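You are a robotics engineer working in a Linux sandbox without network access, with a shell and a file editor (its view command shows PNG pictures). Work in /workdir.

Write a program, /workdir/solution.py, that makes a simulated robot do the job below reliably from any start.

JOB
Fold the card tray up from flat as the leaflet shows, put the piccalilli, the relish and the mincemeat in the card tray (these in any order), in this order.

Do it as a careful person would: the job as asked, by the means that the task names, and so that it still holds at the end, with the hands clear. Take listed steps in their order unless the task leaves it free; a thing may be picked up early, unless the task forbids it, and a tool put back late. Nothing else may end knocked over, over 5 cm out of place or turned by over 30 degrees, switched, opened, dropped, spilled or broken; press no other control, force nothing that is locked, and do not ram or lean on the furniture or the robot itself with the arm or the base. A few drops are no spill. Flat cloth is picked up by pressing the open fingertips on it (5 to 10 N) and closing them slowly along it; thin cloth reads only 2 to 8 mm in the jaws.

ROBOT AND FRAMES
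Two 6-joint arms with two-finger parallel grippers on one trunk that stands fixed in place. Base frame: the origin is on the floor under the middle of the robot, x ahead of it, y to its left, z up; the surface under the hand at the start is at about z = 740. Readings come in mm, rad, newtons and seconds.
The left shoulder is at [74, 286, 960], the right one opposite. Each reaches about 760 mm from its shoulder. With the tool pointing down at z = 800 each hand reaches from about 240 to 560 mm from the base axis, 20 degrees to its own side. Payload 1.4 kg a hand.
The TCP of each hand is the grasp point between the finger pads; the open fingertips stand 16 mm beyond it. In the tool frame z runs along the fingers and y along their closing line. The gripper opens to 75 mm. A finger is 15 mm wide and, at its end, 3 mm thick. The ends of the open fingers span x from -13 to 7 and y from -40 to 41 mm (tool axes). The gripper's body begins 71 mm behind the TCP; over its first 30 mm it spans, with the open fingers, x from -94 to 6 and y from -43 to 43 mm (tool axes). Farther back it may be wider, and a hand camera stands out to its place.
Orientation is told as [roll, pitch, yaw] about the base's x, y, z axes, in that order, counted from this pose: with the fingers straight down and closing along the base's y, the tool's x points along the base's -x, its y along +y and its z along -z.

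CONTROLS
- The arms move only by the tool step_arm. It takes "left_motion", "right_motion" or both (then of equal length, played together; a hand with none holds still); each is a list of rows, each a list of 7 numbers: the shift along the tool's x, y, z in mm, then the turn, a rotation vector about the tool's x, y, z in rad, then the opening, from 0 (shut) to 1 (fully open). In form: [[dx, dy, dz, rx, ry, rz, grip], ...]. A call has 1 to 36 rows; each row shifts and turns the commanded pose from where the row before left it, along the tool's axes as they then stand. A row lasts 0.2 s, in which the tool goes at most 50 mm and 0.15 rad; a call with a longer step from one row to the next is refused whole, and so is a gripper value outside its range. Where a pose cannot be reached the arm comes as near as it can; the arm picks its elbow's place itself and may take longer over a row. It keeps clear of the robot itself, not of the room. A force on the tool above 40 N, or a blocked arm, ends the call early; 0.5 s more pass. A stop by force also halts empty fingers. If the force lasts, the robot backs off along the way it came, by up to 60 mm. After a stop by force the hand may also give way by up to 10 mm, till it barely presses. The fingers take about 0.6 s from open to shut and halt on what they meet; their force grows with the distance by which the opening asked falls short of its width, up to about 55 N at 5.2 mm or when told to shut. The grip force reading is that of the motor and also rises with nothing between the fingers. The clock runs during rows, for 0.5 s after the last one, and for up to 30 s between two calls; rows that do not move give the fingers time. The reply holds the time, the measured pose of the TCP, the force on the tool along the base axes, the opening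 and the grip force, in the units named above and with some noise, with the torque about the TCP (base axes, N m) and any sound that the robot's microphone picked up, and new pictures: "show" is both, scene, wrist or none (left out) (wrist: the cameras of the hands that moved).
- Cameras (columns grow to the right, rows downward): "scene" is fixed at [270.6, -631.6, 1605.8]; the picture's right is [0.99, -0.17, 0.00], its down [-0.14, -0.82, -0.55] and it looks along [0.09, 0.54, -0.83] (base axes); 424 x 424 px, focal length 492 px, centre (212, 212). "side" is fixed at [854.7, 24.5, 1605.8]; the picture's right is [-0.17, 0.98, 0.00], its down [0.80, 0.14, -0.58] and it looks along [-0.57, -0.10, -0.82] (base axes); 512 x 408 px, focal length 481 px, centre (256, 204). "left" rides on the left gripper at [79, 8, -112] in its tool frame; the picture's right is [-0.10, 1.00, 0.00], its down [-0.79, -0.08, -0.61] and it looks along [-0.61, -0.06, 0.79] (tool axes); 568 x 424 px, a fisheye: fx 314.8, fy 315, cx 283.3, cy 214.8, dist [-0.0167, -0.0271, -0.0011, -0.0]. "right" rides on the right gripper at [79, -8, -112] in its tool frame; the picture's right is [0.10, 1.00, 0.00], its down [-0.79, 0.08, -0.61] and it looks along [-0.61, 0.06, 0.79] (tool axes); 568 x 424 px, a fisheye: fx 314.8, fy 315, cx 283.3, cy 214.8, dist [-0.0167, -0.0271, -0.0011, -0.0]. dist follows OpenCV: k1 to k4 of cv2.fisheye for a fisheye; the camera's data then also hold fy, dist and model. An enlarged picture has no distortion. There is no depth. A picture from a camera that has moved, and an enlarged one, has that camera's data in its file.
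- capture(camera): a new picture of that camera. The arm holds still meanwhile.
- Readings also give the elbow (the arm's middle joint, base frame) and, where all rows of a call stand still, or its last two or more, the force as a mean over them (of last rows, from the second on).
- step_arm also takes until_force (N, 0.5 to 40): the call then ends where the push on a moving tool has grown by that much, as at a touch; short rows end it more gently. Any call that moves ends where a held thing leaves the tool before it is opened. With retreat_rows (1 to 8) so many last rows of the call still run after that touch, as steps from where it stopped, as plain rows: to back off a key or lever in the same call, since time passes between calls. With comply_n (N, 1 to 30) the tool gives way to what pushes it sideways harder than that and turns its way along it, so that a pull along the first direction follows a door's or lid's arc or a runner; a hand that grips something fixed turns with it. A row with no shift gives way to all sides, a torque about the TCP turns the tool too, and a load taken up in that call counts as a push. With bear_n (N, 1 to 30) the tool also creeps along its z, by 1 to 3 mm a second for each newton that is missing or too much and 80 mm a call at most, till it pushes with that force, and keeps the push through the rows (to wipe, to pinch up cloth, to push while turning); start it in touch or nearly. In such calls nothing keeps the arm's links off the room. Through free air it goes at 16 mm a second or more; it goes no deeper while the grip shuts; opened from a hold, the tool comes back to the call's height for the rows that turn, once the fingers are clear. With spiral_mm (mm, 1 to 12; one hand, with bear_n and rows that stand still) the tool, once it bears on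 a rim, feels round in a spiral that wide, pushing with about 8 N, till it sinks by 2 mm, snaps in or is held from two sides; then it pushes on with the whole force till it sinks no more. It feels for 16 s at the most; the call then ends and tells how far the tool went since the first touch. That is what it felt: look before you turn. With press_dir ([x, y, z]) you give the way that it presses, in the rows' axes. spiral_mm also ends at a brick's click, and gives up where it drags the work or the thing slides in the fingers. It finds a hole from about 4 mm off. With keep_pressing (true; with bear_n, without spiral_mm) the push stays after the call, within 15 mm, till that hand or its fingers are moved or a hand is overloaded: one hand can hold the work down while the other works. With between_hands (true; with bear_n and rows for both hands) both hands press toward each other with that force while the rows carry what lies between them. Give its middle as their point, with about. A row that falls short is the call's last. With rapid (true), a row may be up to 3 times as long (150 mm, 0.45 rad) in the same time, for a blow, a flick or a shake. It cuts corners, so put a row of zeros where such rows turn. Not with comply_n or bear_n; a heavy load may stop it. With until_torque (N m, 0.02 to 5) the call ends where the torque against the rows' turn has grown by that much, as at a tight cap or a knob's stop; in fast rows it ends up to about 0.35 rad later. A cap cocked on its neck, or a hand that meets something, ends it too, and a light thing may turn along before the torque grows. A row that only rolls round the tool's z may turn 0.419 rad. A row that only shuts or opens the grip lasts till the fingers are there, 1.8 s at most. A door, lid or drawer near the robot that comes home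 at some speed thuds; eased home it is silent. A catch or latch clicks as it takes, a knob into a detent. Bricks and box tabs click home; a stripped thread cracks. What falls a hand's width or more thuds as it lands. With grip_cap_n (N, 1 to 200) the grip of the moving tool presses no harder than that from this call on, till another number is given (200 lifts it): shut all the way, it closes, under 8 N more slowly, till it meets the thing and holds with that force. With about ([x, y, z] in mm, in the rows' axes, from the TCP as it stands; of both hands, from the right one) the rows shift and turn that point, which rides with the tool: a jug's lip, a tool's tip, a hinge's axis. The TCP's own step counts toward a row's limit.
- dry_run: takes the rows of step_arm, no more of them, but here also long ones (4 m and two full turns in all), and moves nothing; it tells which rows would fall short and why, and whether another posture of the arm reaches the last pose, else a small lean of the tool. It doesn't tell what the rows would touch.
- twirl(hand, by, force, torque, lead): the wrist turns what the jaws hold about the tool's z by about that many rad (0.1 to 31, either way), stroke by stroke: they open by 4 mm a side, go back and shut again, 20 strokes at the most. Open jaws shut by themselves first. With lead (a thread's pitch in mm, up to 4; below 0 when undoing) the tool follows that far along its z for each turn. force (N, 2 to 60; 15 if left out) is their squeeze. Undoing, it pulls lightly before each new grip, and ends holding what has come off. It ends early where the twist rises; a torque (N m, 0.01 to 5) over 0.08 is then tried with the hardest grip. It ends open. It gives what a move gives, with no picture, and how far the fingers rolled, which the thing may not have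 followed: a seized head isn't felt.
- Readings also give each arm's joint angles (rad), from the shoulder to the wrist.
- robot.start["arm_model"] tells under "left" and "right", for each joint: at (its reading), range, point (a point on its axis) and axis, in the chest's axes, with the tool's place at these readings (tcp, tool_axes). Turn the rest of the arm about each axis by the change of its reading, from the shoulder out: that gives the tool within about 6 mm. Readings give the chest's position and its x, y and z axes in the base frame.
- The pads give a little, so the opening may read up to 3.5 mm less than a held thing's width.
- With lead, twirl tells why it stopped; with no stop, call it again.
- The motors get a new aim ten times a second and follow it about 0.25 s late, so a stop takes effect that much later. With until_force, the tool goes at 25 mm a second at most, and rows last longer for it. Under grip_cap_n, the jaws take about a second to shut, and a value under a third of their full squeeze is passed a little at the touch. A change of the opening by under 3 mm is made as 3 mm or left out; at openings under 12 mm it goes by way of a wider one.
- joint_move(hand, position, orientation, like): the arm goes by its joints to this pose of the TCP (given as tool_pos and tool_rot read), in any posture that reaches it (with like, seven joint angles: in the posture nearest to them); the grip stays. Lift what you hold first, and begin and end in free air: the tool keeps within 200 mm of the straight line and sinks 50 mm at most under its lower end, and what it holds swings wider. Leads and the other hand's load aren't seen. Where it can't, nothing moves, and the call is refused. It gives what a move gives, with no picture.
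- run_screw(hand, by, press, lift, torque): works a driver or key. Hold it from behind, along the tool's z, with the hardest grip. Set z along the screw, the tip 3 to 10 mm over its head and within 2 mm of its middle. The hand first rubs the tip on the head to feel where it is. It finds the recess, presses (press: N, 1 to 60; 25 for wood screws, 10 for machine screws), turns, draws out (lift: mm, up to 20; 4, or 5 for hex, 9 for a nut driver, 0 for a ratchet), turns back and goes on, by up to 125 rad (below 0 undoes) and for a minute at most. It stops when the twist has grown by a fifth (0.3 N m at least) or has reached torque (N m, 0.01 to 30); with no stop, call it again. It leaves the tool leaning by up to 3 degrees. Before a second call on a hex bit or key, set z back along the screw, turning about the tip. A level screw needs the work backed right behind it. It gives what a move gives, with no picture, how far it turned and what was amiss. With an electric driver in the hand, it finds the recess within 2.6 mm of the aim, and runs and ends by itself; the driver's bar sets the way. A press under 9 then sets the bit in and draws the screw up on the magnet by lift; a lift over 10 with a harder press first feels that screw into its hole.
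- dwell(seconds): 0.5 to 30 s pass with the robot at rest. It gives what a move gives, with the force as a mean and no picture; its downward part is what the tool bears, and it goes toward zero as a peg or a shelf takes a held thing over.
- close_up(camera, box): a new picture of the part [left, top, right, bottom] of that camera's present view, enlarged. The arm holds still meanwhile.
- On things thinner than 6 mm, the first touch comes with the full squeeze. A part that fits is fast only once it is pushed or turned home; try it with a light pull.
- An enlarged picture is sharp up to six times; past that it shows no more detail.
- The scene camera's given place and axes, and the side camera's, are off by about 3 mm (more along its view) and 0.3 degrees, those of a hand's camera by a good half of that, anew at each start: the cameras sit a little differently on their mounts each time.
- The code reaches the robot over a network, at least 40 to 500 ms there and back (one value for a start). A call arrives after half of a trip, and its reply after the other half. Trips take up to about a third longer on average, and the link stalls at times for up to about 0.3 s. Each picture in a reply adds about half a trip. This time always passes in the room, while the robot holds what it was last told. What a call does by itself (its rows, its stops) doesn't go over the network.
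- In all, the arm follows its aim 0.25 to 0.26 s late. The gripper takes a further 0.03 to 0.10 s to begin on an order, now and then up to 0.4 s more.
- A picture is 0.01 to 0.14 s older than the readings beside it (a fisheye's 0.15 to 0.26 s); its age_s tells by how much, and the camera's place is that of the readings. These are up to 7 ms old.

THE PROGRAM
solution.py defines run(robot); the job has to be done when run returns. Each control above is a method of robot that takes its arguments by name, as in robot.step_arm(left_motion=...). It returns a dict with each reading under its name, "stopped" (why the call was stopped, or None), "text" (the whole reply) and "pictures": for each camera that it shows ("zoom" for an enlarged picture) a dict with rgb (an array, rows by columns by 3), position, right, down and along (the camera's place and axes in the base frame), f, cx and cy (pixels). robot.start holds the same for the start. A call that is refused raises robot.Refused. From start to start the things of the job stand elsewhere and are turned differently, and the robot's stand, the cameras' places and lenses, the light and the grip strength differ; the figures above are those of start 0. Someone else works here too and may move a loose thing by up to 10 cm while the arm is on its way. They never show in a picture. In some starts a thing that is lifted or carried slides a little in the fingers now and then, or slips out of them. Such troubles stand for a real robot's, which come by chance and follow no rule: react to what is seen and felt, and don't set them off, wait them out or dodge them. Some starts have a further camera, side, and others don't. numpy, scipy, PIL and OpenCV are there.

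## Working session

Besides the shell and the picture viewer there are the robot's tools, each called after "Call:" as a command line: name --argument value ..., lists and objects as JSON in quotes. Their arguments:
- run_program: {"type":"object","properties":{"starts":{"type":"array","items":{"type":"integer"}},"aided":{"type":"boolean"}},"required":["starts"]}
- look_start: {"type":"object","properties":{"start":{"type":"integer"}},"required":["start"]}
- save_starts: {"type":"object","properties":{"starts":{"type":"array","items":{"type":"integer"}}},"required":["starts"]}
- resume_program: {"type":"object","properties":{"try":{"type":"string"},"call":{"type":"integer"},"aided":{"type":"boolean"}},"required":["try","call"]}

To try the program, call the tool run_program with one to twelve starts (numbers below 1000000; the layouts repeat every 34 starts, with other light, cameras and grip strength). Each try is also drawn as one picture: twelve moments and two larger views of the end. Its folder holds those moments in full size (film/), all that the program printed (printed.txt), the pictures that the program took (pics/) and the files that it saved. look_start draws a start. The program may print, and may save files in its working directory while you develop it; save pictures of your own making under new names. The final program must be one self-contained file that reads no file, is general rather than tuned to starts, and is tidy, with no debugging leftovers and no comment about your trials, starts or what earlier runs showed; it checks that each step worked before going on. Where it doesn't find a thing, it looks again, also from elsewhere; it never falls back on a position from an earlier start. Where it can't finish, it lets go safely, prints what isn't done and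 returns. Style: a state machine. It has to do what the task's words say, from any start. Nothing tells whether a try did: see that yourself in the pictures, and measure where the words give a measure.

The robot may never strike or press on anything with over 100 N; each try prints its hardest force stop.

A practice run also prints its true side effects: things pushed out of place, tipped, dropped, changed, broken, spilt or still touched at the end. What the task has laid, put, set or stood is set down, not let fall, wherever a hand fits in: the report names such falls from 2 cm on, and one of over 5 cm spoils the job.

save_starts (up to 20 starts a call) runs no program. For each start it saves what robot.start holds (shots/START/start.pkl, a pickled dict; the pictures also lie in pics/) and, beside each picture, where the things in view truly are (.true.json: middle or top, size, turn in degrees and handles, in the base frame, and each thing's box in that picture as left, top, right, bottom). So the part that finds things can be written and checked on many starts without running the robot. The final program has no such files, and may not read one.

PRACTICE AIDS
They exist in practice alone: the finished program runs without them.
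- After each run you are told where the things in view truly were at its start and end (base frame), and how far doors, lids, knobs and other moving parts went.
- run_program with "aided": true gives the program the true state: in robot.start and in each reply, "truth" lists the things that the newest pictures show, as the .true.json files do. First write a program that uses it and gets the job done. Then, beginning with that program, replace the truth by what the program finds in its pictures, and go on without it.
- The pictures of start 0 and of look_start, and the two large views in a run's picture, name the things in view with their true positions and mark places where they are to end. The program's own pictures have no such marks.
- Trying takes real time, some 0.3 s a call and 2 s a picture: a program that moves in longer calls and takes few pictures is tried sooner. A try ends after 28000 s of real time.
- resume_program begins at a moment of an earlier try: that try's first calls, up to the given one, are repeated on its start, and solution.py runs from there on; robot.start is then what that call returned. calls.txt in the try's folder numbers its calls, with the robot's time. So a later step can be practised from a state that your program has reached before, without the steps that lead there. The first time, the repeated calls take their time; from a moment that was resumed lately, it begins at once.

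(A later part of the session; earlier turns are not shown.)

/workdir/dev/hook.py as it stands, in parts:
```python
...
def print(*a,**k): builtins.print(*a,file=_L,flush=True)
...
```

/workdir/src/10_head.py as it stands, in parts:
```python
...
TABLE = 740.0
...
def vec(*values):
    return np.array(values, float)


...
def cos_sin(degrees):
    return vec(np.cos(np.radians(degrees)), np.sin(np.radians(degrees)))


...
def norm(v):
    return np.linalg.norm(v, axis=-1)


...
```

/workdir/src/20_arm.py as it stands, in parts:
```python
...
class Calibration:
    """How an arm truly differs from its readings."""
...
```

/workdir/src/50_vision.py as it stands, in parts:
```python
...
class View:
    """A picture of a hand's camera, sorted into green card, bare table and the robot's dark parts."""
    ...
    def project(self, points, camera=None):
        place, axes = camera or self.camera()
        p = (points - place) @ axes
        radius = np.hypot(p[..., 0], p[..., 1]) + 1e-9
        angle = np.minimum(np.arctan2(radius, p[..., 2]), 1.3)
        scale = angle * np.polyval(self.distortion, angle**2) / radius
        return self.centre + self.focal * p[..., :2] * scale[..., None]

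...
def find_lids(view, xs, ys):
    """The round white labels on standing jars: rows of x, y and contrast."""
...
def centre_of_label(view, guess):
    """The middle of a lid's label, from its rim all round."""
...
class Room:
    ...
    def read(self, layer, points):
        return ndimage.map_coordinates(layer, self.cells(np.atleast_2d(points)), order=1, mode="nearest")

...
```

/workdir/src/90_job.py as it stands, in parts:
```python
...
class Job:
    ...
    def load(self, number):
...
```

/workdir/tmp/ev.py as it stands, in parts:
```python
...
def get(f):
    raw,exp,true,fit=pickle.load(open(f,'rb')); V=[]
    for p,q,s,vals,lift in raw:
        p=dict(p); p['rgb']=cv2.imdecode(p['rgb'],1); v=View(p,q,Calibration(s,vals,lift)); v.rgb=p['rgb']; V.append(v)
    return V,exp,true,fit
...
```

Call:
resume_program --try "093_start9" --call 358 --aided true

```text
start 9: the program ran to its end; ended at 988 s after 4 calls; force stops 0; side effects: none; picture: runs/094_start9/film.png
truly, at the start (base frame, mm): card tray middle [369.0, 62.0, 741.0], turned -127.0 degrees; piccalilli middle [257.0, 307.0, 775.0], turned 31.0 degrees; card tray inside top [372.0, 60.0, 743.0], turned -127.0 degrees; relish middle [551.0, -177.0, 775.0], turned -159.0 degrees; mincemeat middle [238.0, -311.0, 775.0], turned 180.0 degrees; card tray front wall middle [305.0, 111.0, 741.0], turned to -0.0 degrees (shut 90.0, open 0.0); card tray right back ear middle [350.0, -93.0, 741.0], turned to -0.0 degrees (shut 90.0, open 0.0); card tray right inner wall middle [253.0, -90.0, 741.0], turned to -0.0 degrees (shut 90.0, open 0.0); card tray right wall top middle [269.0, -69.0, 741.0], turned to -0.0 degrees (shut 90.0, open 0.0); card tray right outer wall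 middle [286.0, -47.0, 741.0], turned to 0.0 degrees (shut 90.0, open 0.0); card tray left front ear middle [388.0, 217.0, 741.0], turned to -0.0 degrees (shut 90.0, open 0.0); card tray left outer wall middle [453.0, 171.0, 741.0], turned to 0.0 degrees (shut 90.0, open 0.0); card tray right front ear middle [224.0, 3.0, 741.0], turned to 0.0 degrees (shut 90.0, open 0.0); card tray left wall top middle [469.0, 193.0, 741.0], turned to -0.0 degrees (shut 90.0, open 0.0); card tray back wall middle [433.0, 13.0, 741.0], turned to -0.0 degrees (shut 90.0, open 0.0); card tray left inner wall middle [485.0, 214.0, 741.0], turned to -0.0 degrees (shut 90.0, open 0.0)
truly, at the end (base frame, mm): card tray middle [380.0, -12.0, 741.0], turned -101.0 degrees; piccalilli middle [272.0, 435.0, 775.0], turned 30.0 degrees; card tray inside top [384.0, -13.0, 743.0], turned -101.0 degrees; relish middle [551.0, -177.0, 775.0], turned -159.0 degrees; mincemeat middle [240.0, -402.0, 775.0], turned 180.0 degrees; card tray right back ear middle [390.0, -126.0, 765.0], turned to 89.5 degrees (shut 90.0, open 0.0); card tray right wall top middle [358.0, -120.0, 789.0], turned to 92.2 degrees (shut 90.0, open 0.0); card tray back wall middle [436.0, -23.0, 766.0], turned to 89.4 degrees (shut 90.0, open 0.0); card tray right outer wall middle [358.0, -123.0, 766.0], turned to 89.4 degrees (shut 90.0, open 0.0); card tray right inner wall middle [359.0, -116.0, 766.0], turned to 86.9 degrees (shut 90.0, open 0.0); leaflet middle [713.0, 0.0, 873.0], turned -91.0 degrees; card tray left wall top middle [402.0, 96.0, 790.0], turned to 79.5 degrees (shut 90.0, open 0.0); card tray right front ear middle [327.0, -114.0, 765.0], turned to 89.5 degrees (shut 90.0, open 0.0); card tray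 left outer wall middle [402.0, 99.0, 766.0], turned to 89.5 degrees (shut 90.0, open 0.0); card tray left inner wall middle [401.0, 92.0, 767.0], turned to 99.5 degrees (shut 90.0, open 0.0); card tray left back ear middle [433.0, 90.0, 765.0], turned to 89.5 degrees (shut 90.0, open 0.0)
truly, parts that move: card tray front wall turns from 90 (shut) to 0 (open) degrees: -0 at the start, -0 to 141.2 on the way, 89.4 at the end; card tray right back ear turns from 90 (shut) to 0 (open) degrees: -0 at the start, -6.7 to 143.7 on the way, 89.5 at the end; card tray right inner wall turns from 90 (shut) to 0 (open) degrees: -0 at the start, -0 to 130.1 on the way, 86.9 at the end; card tray right wall top turns from 90 (shut) to 0 (open) degrees: -0 at the start, -2 to 93.8 on the way, 92.2 at the end; card tray right outer wall turns from 90 (shut) to 0 (open) degrees: 0 at the start, -0.2 to 90.7 on the way, 89.4 at the end; card tray left front ear turns from 90 (shut) to 0 (open) degrees: -0 at the start, -13.9 to 164.2 on the way, 89.5 at the end; card tray left outer wall turns from 90 (shut) to 0 (open) degrees: 0 at the start, -0.3 to 91.6 on the way, 89.5 at the end; card tray right front ear turns from 90 (shut) to 0 (open) degrees: 0 at the start, -13.9 to 162.7 on the way, 89.5 at the end
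```

```bash
cd /workdir; d=$(ls -d runs/*|tail -1); cat $d/log.txt; ls $d $d/pics | head -30
```

```text
@359 t982 load 2
   hover [ 552.1 -180.6] (-1, 120, 0) saw None
@362 t988 seek_jars
Not done: 3 of the jars are not in the tray
end #362 t988 clicks 4
runs/094_start9:
calls.txt
film
film.png
hover362.pkl
log.txt
pics
printed.txt
solution.py
state359.pkl
state362.pkl

runs/094_start9/pics:
409_right.json
409_right.png
414_right.json
414_right.png
```

```bash
cd /workdir; cat > tmp/hv.py <<'E'
exec(open('/workdir/tmp/ev.py').read().split("if __name__")[0])
ims=[]
for f in sys.argv[1:]:
    raw,jar,grip,txt=pickle.load(open(f,'rb')); p,q,s,vals,lift=raw[0]; p=dict(p); p['rgb']=cv2.imdecode(p['rgb'],1); v=View(p,q,Calibration(s,vals,lift))
    xs,ys=(np.arange(c-70,c+70,1.5) for c in jar); print(jar,grip,np.array(find_lids(v,xs,ys)).round(2).tolist())
    im=p['rgb'].copy(); b=im.copy(); b[v.hidden]=(0,0,255); b[v.card]=(255,0,255)
    P=v.project(np.array([[*(jar+17*cos_sin(a)),TABLE+71] for a in range(0,360,20)])); cv2.polylines(b,[P.round().astype(np.int32)],True,(255,0,0)); ims.append(np.hstack([im,b]))
cv2.imwrite('/workdir/tmp/a.png',np.vstack(ims)[...,::-1])
E
python3 tmp/hv.py runs/094_start9/hover362.pkl
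```

```text
[ 552.1 -180.6] (-1, 120, 0) [[550.22, -176.8, 0.19]]
```

View /workdir/tmp/a.png

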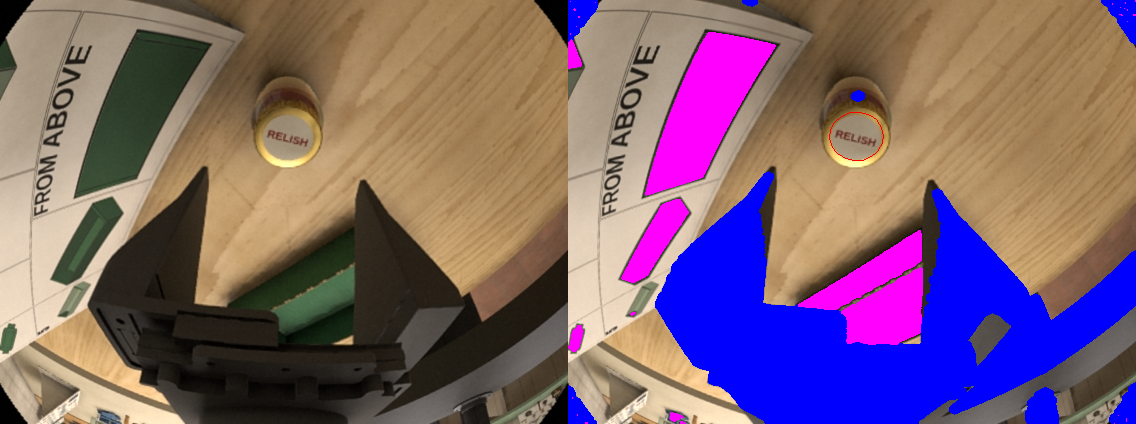

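```bash
cd /workdir; cat > tmp/lid.py <<'E'
exec(open('/workdir/tmp/ev.py').read().split("if __name__")[0])
def feats(v,k):
    r=v.rgb.astype(np.float32)+4; return r[...,2]/r[...,0]**k*100**k
data=[]
# look pickles with jar truth from the log (before any park moves) 
for d in sorted(glob.glob('/workdir/runs/09[3]*')+glob.glob('/workdir/runs/08[67]*')):
    T=open(d+'/log.txt').read(); L=sorted(glob.glob(d+'/look*.pkl'))
    for f in L[1:3]+L[-3:]:
        V=get(f)[0]; data.append((f,V))
import itertools
xs,ys=np.arange(200,640,1.5),np.arange(-500,500,1.5)
S={k:[] for k in (0,0.5,1)}; F={k:[] for k in S}
for f,V in data[::2]:
    found={}
    for k in S:
        for v in V: v.blue=feats(v,k)
        found[k]=[np.array(find_lids(v,xs,ys)).reshape(-1,3) for v in V]
    allp=np.vstack([np.vstack(found[k]) for k in S]); jars=[]
    while len(allp):
        near=norm(allp[:,None,:2]-allp[None,:,:2])<10; b=(near@allp[:,2]).argmax()
        if (near@allp[:,2])[b]<2.0: break
        jars.append(allp[near[b],:2].mean(0)); allp=allp[norm(allp[:,:2]-jars[-1])>40]
    for i,v in enumerate(V):
        for j in jars:
            sc={k:max([l[2] for l in found[k][i] if norm(l[:2]-j)<10]+[0]) for k in S}
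            if max(sc.values())>0:
                for k in S: S[k].append(sc[k])
        for k in S: F[k]+=[l[2] for l in found[k][i] if all(norm(l[:2]-j)>14 for j in jars)]
for k in S: print(k,len(S[k]),np.percentile(S[k],[2,5,10,25,50,90]).round(2).tolist(),'false',len(F[k]),np.sort(F[k])[-8:].round(2).tolist())
raw,jar,grip,txt=pickle.load(open('/workdir/runs/094_start9/hover362.pkl','rb')); p,q,s,vals,lift=raw[0]; p=dict(p); p['rgb']=cv2.imdecode(p['rgb'],1); v=View(p,q,Calibration(s,vals,lift)); v.rgb=p['rgb']
for k in S:
    v.blue=feats(v,k); print(k,np.array(find_lids(v,*(np.arange(c-70,c+70,1.5) for c in jar))).round(2).tolist())
E
time python3 tmp/lid.py
```

```text
0 185 [0.42, 0.46, 0.53, 0.84, 1.14, 1.52] false 96 [0.78, 0.82, 0.83, 0.83, 0.84, 0.86, 0.86, 0.94]
0.5 185 [0.28, 0.32, 0.43, 0.64, 0.84, 1.06] false 65 [0.57, 0.6, 0.6, 0.62, 0.64, 0.65, 0.66, 0.67]
1 185 [0.15, 0.19, 0.28, 0.42, 0.5, 0.65] false 42 [0.34, 0.37, 0.39, 0.42, 0.43, 0.44, 0.44, 0.48]
0 [[550.22, -176.8, 0.19]]
0.5 [[550.44, -177.75, 0.19]]
1 [[551.57, -179.66, 0.33]]
real	0m58.128s
user	0m56.853s
sys	0m14.003s
```

```bash
cd /workdir; cat > tmp/lid2.py <<'E'
exec(open('/workdir/tmp/lid.py').read().split("import itertools")[0])
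xs,ys=np.arange(200,640,1.5),np.arange(-500,500,1.5); D=[]
for f,V in data[::2]:
    for v in V:
        v.blue=feats(v,0)
        for l in find_lids(v,xs,ys):
            if l[2]>0.4:
                g=vec(l[0]+1.5,l[1]-1,TABLE+71); c=[]
                for k in (0,1): v.blue=feats(v,k); c.append(centre_of_label(v,g))
                D.append(norm(c[0]-c[1]))
print(len(D),np.percentile(D,[50,75,90,97,100]).round(1))
E
time python3 tmp/lid2.py; grep -n "\.blue" src/*.py
```

```text
216 [0.2 0.2 0.4 0.6 1.4]
src/50_vision.py:22:        self.contrast, self.blue = rgb[..., 1] - rgb[..., 0], rgb[..., 2] + 4
src/50_vision.py:247:    blue = cv2.GaussianBlur(sample(np.log(view.blue), pixels), (0, 0), 0.7)
src/50_vision.py:266:    blue = sample(view.blue, view.project(guess + rays[:, None] * radii[None, :, None]))
real	0m33.172s
user	0m30.379s
sys	0m7.858s
```

```bash
cd /workdir; ls; wc -l src/*.py; nproc; uptime
```

```text
__pycache__
dev
log.txt
pics
runs
shots
solution.py
src
start0
tmp
  108 src/10_head.py
  154 src/20_arm.py
  289 src/30_motion.py
  133 src/40_tray.py
  328 src/50_vision.py
  353 src/60_folding.py
  211 src/70_moving.py
  312 src/90_job.py
 1888 total
2
 03:30:10 up 52 min,  0 users,  load average: 0.00, 0.06, 0.07
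```

```bash
cd /workdir; cat src/10_head.py src/50_vision.py
```

```text
"""Folds a card tray up from its flat blank and stands three jars in it.

The hand cameras find the blank, whose known outline also calibrates the arms.
A state machine then looks at the tray, picks the next step from what it sees,
does that step and looks again.

Lengths are in mm, forces in N and angles in degrees, except joint angles (rad).
The tray's frame has its origin on the table under the middle of the base, x across
the tray away from the robot, y along it to the left and z up.  A long wall is
named by the sign of x (`side`), an end by the sign of y (`end`).
"""
import collections
import itertools
import re
from dataclasses import astuple, dataclass, field, replace

import cv2
import numpy as np
from scipy import ndimage
from scipy.optimize import least_squares
from scipy.spatial.transform import Rotation

TABLE = 740.0
SIGNS = (1, -1)
HANDS = {1: "left", -1: "right"}


class Trouble(Exception):
    """A step cannot go on; the state machine lets go, looks and decides anew."""


# ---------------------------------------------------------------------- geometry

def vec(*values):
    return np.array(values, float)


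def from_rotvec(v):
    return cv2.Rodrigues(np.asarray(v, float))[0]


def to_rotvec(matrix):
    return Rotation.from_matrix(matrix).as_rotvec()


def cos_sin(degrees):
    return vec(np.cos(np.radians(degrees)), np.sin(np.radians(degrees)))


def rot_x(degrees):
    c, s = cos_sin(degrees)
    return np.array([[1, 0, 0], [0, c, -s], [0, s, c]])


def rot_y(degrees):
    c, s = cos_sin(degrees)
    return np.array([[c, 0, s], [0, 1, 0], [-s, 0, c]])


def rot_z(degrees):
    c, s = cos_sin(degrees)
    return np.array([[c, -s, 0], [s, c, 0], [0, 0, 1]])


def tan(degrees):
    return np.tan(np.radians(degrees))


def norm(v):
    return np.linalg.norm(v, axis=-1)


def segment_gaps(a0, a1, b0, b1):
    """Distances between the segments a0-a1 and b0-b1."""
    u, v, w = a1 - a0, b1 - b0, a0 - b0
    uu, uv, vv, uw, vw = ((p * q).sum(-1) for p, q in ((u, u), (u, v), (v, v), (u, w), (v, w)))
    s = np.clip((uv * vw - vv * uw) / (uu * vv - uv * uv + 1e-6), 0, 1)
    t = np.clip((uv * s + vw) / (vv + 1e-9), 0, 1)
    s = np.clip((uv * t - uw) / (uu + 1e-9), 0, 1)
    return norm(w + s[..., None] * u - t[..., None] * v)


@dataclass(frozen=True)
class Frame:
    """A frame that lies on the table, turned by `yaw` from the base frame."""
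    x: float = 0.0
    y: float = 0.0
    yaw: float = 0.0

    @property
    def origin(self):
        return vec(self.x, self.y, TABLE)

    @property
    def axes(self):
        return rot_z(self.yaw)

    def to_base(self, points):
        return np.asarray(points, float) @ self.axes.T + self.origin

    def from_base(self, points):
        return (np.asarray(points, float) - self.origin) @ self.axes

    def toward(self, other, part):
        here, there = (vec(f.x, f.y, f.yaw) for f in (self, other))
        return Frame(*(here + (there - here) * part))


# ------------------------------------------------------------------------ vision

def disc(radius):
    return cv2.getStructuringElement(cv2.MORPH_ELLIPSE, (2 * radius + 1, 2 * radius + 1))


def sample(image, pixels, outside=0.0):
    """Values of an image between its pixels; `pixels` has rows and columns of points."""
    pixels = np.asarray(pixels, np.float32) - 0.5
    return cv2.remap(image.astype(np.float32), pixels[..., 0], pixels[..., 1], cv2.INTER_LINEAR,
                     borderMode=cv2.BORDER_CONSTANT, borderValue=outside)


class View:
    """A picture of a hand's camera, sorted into green card, bare table and the robot's dark parts."""

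    def __init__(self, picture, joints, calibration):
        self.joints, self.calibration = joints, calibration
        self.focal, self.centre = vec(picture["f"], picture["fy"]), vec(picture["cx"], picture["cy"])
        self.distortion = np.r_[np.asarray(picture["dist"], float)[::-1], 1.0]
        rgb = picture["rgb"].astype(np.float32)
        self.contrast, self.blue = rgb[..., 1] - rgb[..., 0], rgb[..., 2] + 4
        smooth = cv2.GaussianBlur(rgb, (0, 0), 0.8) + 4
        green, pale = np.log(smooth[..., 1] / smooth[..., 0]), np.log(smooth[..., 2] / smooth[..., 1])
        red, light = pale - 1.3 * green, smooth.mean(2)
        woody = (red < 0.03) & (pale < -0.25) & (green < -0.08)
        woody &= light >= (np.median(light[woody]) if woody.any() else 0)
        red, pale, light = (a - np.median(a[woody]) if woody.any() else a for a in (red, pale, np.log(light)))
        self.card = green > 0.12
        self.table = (abs(red) < 0.11) & (pale > -0.25) & (pale < 0.12) & (light > -1.2)
        dark = ((light < -1.2) | ((light < -0.6) & (pale > 0.15))) & ~self.card
        self.hidden = cv2.dilate(cv2.morphologyEx(dark.astype(np.uint8), cv2.MORPH_OPEN, disc(3)), disc(2)) > 0
        self.evidence = np.where(self.card, 1, np.where(self.hidden, 0, -1)).astype(np.float32)

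    def camera(self):
        return self.calibration.camera(self.joints)

    def project(self, points, camera=None):
        place, axes = camera or self.camera()
        p = (points - place) @ axes
        radius = np.hypot(p[..., 0], p[..., 1]) + 1e-9
        angle = np.minimum(np.arctan2(radius, p[..., 2]), 1.3)
        scale = angle * np.polyval(self.distortion, angle**2) / radius
        return self.centre + self.focal * p[..., :2] * scale[..., None]

    def silhouette(self, tray, camera):
        mask = np.zeros(self.card.shape, np.uint8)
        polygons = tray.polygons(camera[0])
        corners = np.round((self.project(np.vstack(polygons), camera) - 0.5) * 16).astype(np.int32)
        for polygon in np.split(corners, np.cumsum([len(p) for p in polygons])[:-1]):
            cv2.fillPoly(mask, [polygon], 1, shift=4)
        return mask

    def find_edges(self, tray, camera, reach):
        """Where the tray's silhouette is seen: its edge samples, their pixels and the normals there."""
        points, normals = tray.edges(camera[0])
        pixels = self.project(points, camera)
        ahead = self.project(points + np.cross(normals, tray.panels()[EDGE_PANELS, 3]), camera) - pixels
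        out = np.c_[ahead[:, 1], -ahead[:, 0]] / (norm(ahead)[:, None] + 1e-9)
        out *= np.sign(((self.project(points + normals, camera) - pixels) * out).sum(1))[:, None]
        steps = np.arange(-reach - 3, reach + 3.01, 0.5)
        lines = pixels[:, None] + steps[None, :, None] * out[:, None]
        mask = cv2.morphologyEx(self.silhouette(tray, camera), cv2.MORPH_CLOSE, disc(2))
        near = sample(mask, pixels[:, None] + vec(-3, 2.5, 5)[None, :, None] * out[:, None])
        on_rim = (near[:, 0] > 0.9) & (near[:, 1:].max(1) < 0.1)
        contrast, evidence = sample(self.contrast, lines), sample(self.evidence, lines)
        fall = (contrast[:, 4:-8] - contrast[:, 8:-4]) * ((evidence[:, :-12] > 0.9) & (evidence[:, 12:] < -0.9))
        rows, best = np.arange(len(fall)), np.clip(fall.argmax(1), 1, fall.shape[1] - 2)
        before, peak, after = (fall[rows, best + k] for k in (-1, 0, 1))
        offset = steps[6 + best] + 0.5 * np.clip(0.5 * (before - after) / (before - 2 * peak + after - 1e-6), -1, 1)
        found = on_rim & (peak > 3) & (before > 0) & (after > 0)
        return np.flatnonzero(found), (pixels + offset[:, None] * out)[found], out[found]


def nudged(camera, change):
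    return camera[0] + change[:3], from_rotvec(change[3:]) @ camera[1]


def fit_edges(views, tray, tray_spread, camera_spread, reaches):
    """Fit the tray's numbers and the cameras' poses, each within its spread, to the silhouettes.

    Gives the tray, the cameras, the fit's Jacobian and the misfits in pixels.
    """
    free = np.flatnonzero(tray_spread)
    spread = np.r_[tray_spread[free], np.tile(camera_spread, len(views))]
    cameras = [view.camera() for view in views]

    def unpack(x):
        changes = x[len(free):].reshape(-1, 6)
        return tray.but(free, tray.values[free] + x[:len(free)]), list(map(nudged, cameras, changes))

    def misfits(x):
        now, poses = unpack(x)
        return np.concatenate([((view.project(now.edges(pose[0])[0][index], pose) - pixels) * out).sum(1)
                               for view, pose, (index, pixels, out) in zip(views, poses, edges)])

    def residuals(x, soft):
        e = misfits(x)
        return np.r_[np.sign(e) * soft * np.sqrt(np.log1p((e / soft)**2)), x / spread]

    x = np.zeros(len(spread))
    for reach in reaches:
        now, poses = unpack(x)
        edges = [view.find_edges(now, pose, reach) for view, pose in zip(views, poses)]
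        fit = least_squares(residuals, x, x_scale=spread, args=(max(0.7, reach / 5),), max_nfev=8)
        x = fit.x
    return (*unpack(x), fit.jac, misfits(x))


def table_grid(xs, ys, height):
    x, y = np.meshgrid(xs, ys, indexing="ij")
    return np.stack([x, y, np.full_like(x, TABLE + height, float)], -1)


def blank_template(yaw, cell):
    """+1 on the flat blank and -1 in a band round it, with the blank's middle in the centre."""
    half = int(260 / cell)
    mask = np.zeros((2 * half + 1, 2 * half + 1), np.uint8)
    for polygon in Tray.flat(Frame(yaw=yaw)).polygons(vec(0, 0, 2 * TABLE)):
        cv2.fillPoly(mask, [np.round(polygon[:, 1::-1] / cell + half).astype(np.int32)], 1)
    return 2 * mask.astype(np.float32) - cv2.dilate(mask, disc(int(24 / cell)))


def match_blank(view, yaws, cell=6.0):
    """The share of the blank that is seen, and its frame, where it best matches the view."""
    xs, ys = np.arange(-60, 1000, cell), np.arange(-800, 800, cell)
    evidence = sample(view.evidence, view.project(table_grid(xs, ys, CARD)))
    matches = []
    for yaw in yaws:
        template = blank_template(yaw, cell)
        _, score, _, (j, i) = cv2.minMaxLoc(cv2.matchTemplate(evidence, template, cv2.TM_CCORR))
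        half = len(template) // 2
        matches.append((score / abs(template).sum(), Frame(xs[i + half], ys[j + half], yaw)))
    return max(matches, key=lambda match: match[0])


@dataclass
class Sighting:
    """A camera's pose in the frame of the flat blank, and the weights of its errors."""
    view: View
    place: np.ndarray
    axes: np.ndarray
    weights: np.ndarray


def sight_blank(view, frame):
    """Measure the camera's pose from the outline of the flat blank; None if too little shows."""
    spread = vec(40, 40, 40, 0.12, 0.12, 0.12)
    _, [(place, axes)], jac, misfits = fit_edges([view], Tray.flat(frame), np.zeros(15), spread, (20, 12, 6, 3, 3))
    if len(misfits) < 55 or np.median(abs(misfits)) > 0.6:
        return None
    covariance = np.linalg.inv(jac.T @ jac) + np.diag(vec(0.7, 0.7, 0.7, 0.0025, 0.0025, 0.0025)**2)
    weights = np.linalg.inv(np.linalg.cholesky(covariance))
    return Sighting(view, frame.from_base(place), frame.axes.T @ axes, weights)


def calibrate(calibrations, batches):
    """Fit both arms' errors to batches [(frame of the blank, sightings)]; gives the fitted frames."""
    spread = np.tile(Calibration.SPREAD, 2)

    def apply(x):
        for sign, values in zip(SIGNS, x[:30].reshape(2, 15)):
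            calibrations[sign].values = values.copy()
        return [Frame(*pose) for pose in x[30:].reshape(-1, 3)]

    def residuals(x):
        errors = []
        for frame, (_, sightings) in zip(apply(x), batches):
            for seen in sightings:
                place, axes = seen.view.camera()
                turn = to_rotvec(axes @ (frame.axes @ seen.axes).T)
                errors.append(seen.weights @ np.r_[place - frame.to_base(seen.place), turn])
        return np.concatenate(errors + [x[:30] / spread])

    start = np.concatenate([calibrations[s].values for s in SIGNS] + [(f.x, f.y, f.yaw) for f, _ in batches])
    scale = np.r_[spread, np.tile((10, 10, 2), len(batches))]
    return apply(least_squares(residuals, start, x_scale=scale, loss="soft_l1", f_scale=2.5, max_nfev=30).x)


def find_blank(views):
    """The flat blank's frame and the sightings of it, from views that may be badly calibrated."""
    share, frame = max((match_blank(view, np.arange(-90, 90, 6)) for view in views), key=lambda m: m[0])
    if share < 0.5:
        return None, []
    sightings = []
    for view in views:
        share, own = match_blank(view, frame.yaw + np.arange(-12, 13, 3))
        if share > 0.35 and norm(own.origin - frame.origin) < 110:
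            sightings.append(sight_blank(view, own))
    return frame, [seen for seen in sightings if seen]


# The states that an end goes through: flat, flap up by either hinge, creased, half rolled, rolled.
CHAIN_STATES = ((0, 0, 0), (0, 0, 30), (0, 0, 54), (0, 55, 0), (40, 2, 53), (52, 35, 75), (90, 75, 104))


def fit_tray(views, expected, known=()):
    """The tray that explains the views best, and the share of its silhouette that is seen as card.

    The numbers with the indices `known`, and what the silhouettes do not tell, stay as expected.
    """
    cameras = [view.camera() for view in views]
    free = np.isin(np.arange(15), known, invert=True)
    reluctance = vec(0, 0, 0, 30, 30, *[1] * 10)        # pixels that a degree has to explain
    unit = np.eye(15)
    shifts = [unit[0], unit[1], 0.4 * unit[2]]
    bends = [2 * unit[k] for k in range(3, 15) if free[k]]
    bends += [2 * (unit[a] - unit[b]) for chain in CHAIN.values() for a, b in itertools.combinations(chain, 2) if free[a]]
    choices = ([(index, range(0, 91, 15)) for index in WALL.values()]
               + [(index, range(-30, 91, 15)) for index in EAR.values()]
               + [(chain, CHAIN_STATES) for chain in CHAIN.values()])

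    def masks(tray):
        return [view.silhouette(tray, camera) for view, camera in zip(views, cameras)]

    def score(tray):
        seen = sum(cv2.mean(view.evidence, mask)[0] * cv2.countNonZero(mask) for view, mask in zip(views, masks(tray)))
        return seen / len(views) - reluctance @ abs(tray.values - expected.values)

    def choose(tray):
        for index, values in choices:
            if free[index].all():
                tray = max([tray] + [tray.but(index, value) for value in values], key=score)
        return tray

    def climb(tray, moves, scales):
        best = score(tray)
        for scale in scales:
            for move in moves * 2:
                for step in (scale * move, -scale * move):
                    while (better := score(Tray(tray.values + step))) > best:
                        tray, best = Tray(tray.values + step), better
        return tray

    tray = max((choose(climb(first, shifts, (24, 8, 3))) for first in (expected, choose(expected))), key=score)
    tray = climb(choose(climb(tray, shifts + bends, (6, 3))), shifts + bends, (1.5,))
    spread = vec(8, 8, 3, 1, 1, *[8] * 10) * free
    tray = fit_edges(views, tray, spread, vec(1, 1, 1, 0.004, 0.004, 0.004), (6, 3))[0]
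    inside = np.concatenate([view.evidence[mask > 0] for view, mask in zip(views, masks(tray))])
    return tray, (inside > 0).sum() / max(1, (inside != 0).sum())


def find_lids(view, xs, ys):
    """The round white labels on standing jars: rows of x, y and contrast."""
    grid = table_grid(xs, ys, JAR_HEIGHT + 1)
    pixels = view.project(grid)
    blue = cv2.GaussianBlur(sample(np.log(view.blue), pixels), (0, 0), 0.7)
    usable = sample(~view.hidden & ~view.card, pixels) > 0.9
    cell = xs[1] - xs[0]

    def at(image, radius, angle):
        shift = np.float32([[1, 0, 0], [0, 1, 0]])
        shift[:, 2] = -radius / cell * cos_sin(angle)[::-1]
        return cv2.warpAffine(image, shift, image.shape[::-1], borderMode=cv2.BORDER_REPLICATE)

    steps = np.sort([at(blue, LABEL_RADIUS - 3, a) - at(blue, LABEL_RADIUS + 2.5, a) for a in range(0, 360, 22)], 0)
    score = np.where(cv2.blur(usable.astype(np.float32), (15, 15)) > 0.7, steps[1:5].mean(0), 0)
    peaks = np.argwhere((score > 0.12) & (score == ndimage.maximum_filter(score, int(30 / cell))))
    return [(*centre_of_label(view, grid[i, j]), score[i, j]) for i, j in peaks]


def centre_of_label(view, guess):
    """The middle of a lid's label, from its rim all round."""
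    rays = np.array([[*cos_sin(a), 0] for a in range(0, 360, 12)])
    radii = LABEL_RADIUS + np.arange(-5, 5.01, 0.5)
    blue = sample(view.blue, view.project(guess + rays[:, None] * radii[None, :, None]))
    rim = radii[2 + (blue[:, :-4] - blue[:, 4:]).argmax(1)]
    fit = least_squares(lambda x: rays[:, :2] @ x[:2] + x[2] - rim, vec(0, 0, LABEL_RADIUS), loss="soft_l1")
    return guess[:2] + fit.x[:2]


def find_jars(views, xs, ys):
    """Places of jars, the surest first."""
    lids = np.array([lid for view in views for lid in find_lids(view, xs, ys)]).reshape(-1, 3)
    jars = []
    while len(lids):
        near = norm(lids[:, None, :2] - lids[None, :, :2]) < 14
        best = (near @ lids[:, 2]).argmax()
        group = lids[near[best]]
        if group[:, 2].sum() < 0.7:
            break
        jars.append(np.average(group[:, :2], 0, group[:, 2]))
        lids = lids[norm(lids[:, :2] - jars[-1]) > 40]
    return jars


class Room:
    """Where the table is bare, and how high whatever stands behind that may be."""
    CELL = 4.0
    XS, YS = np.arange(100, 860, CELL), np.arange(-720, 720, CELL)

    def __init__(self, views, blank, jars):
        grid = table_grid(self.XS, self.YS, 0)
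        bare = np.zeros(grid.shape[:2], np.uint8)
        for view in views:
            seen = (sample(view.table, view.project(grid)) > 0.5).astype(np.uint8)
            bare |= cv2.morphologyEx(seen, cv2.MORPH_OPEN, disc(2))
        for polygon in Tray.flat(blank).polygons(vec(0, 0, 2 * TABLE)):
            cv2.fillPoly(bare, [np.round(self.cells(polygon)[::-1].T).astype(np.int32)], 1)
        for jar in jars:
            bare[norm(grid[..., :2] - jar) < JAR_RADIUS + 8] = 1
        holes = ndimage.label(cv2.morphologyEx(bare, cv2.MORPH_CLOSE, disc(6)) == 0)[0]
        bare = (holes == 0) | (np.bincount(holes.ravel())[holes] * self.CELL**2 < 120**2)
        parts = ndimage.label(ndimage.binary_opening(bare, disc(5)))[0]
        bare = parts == parts[tuple(np.round(self.cells(blank.origin)).astype(int))]
        self.inset = self.CELL * (ndimage.distance_transform_edt(bare) - ndimage.distance_transform_edt(~bare))
        behind = ~bare & np.maximum.accumulate(bare, 0)
        self.gap = self.CELL * ndimage.distance_transform_edt(~behind)
        self.height = np.minimum(350, 2.2 * self.CELL * np.cumsum(behind, 0))

    def cells(self, points):
        points = np.asarray(points, float)
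        return np.array([points[..., 0] - self.XS[0], points[..., 1] - self.YS[0]]) / self.CELL

    def read(self, layer, points):
        return ndimage.map_coordinates(layer, self.cells(np.atleast_2d(points)), order=1, mode="nearest")

    def support(self, points):
        """How far the points lie within the bare table."""
        return self.read(self.inset, points)

    def clearance(self, points):
        """About how far the points are from what stands behind the bare table."""
        points = np.atleast_2d(points)
        above = points[:, 2] - TABLE - self.read(self.height, points)
        return self.read(self.gap, points) + 0.4 * above
```

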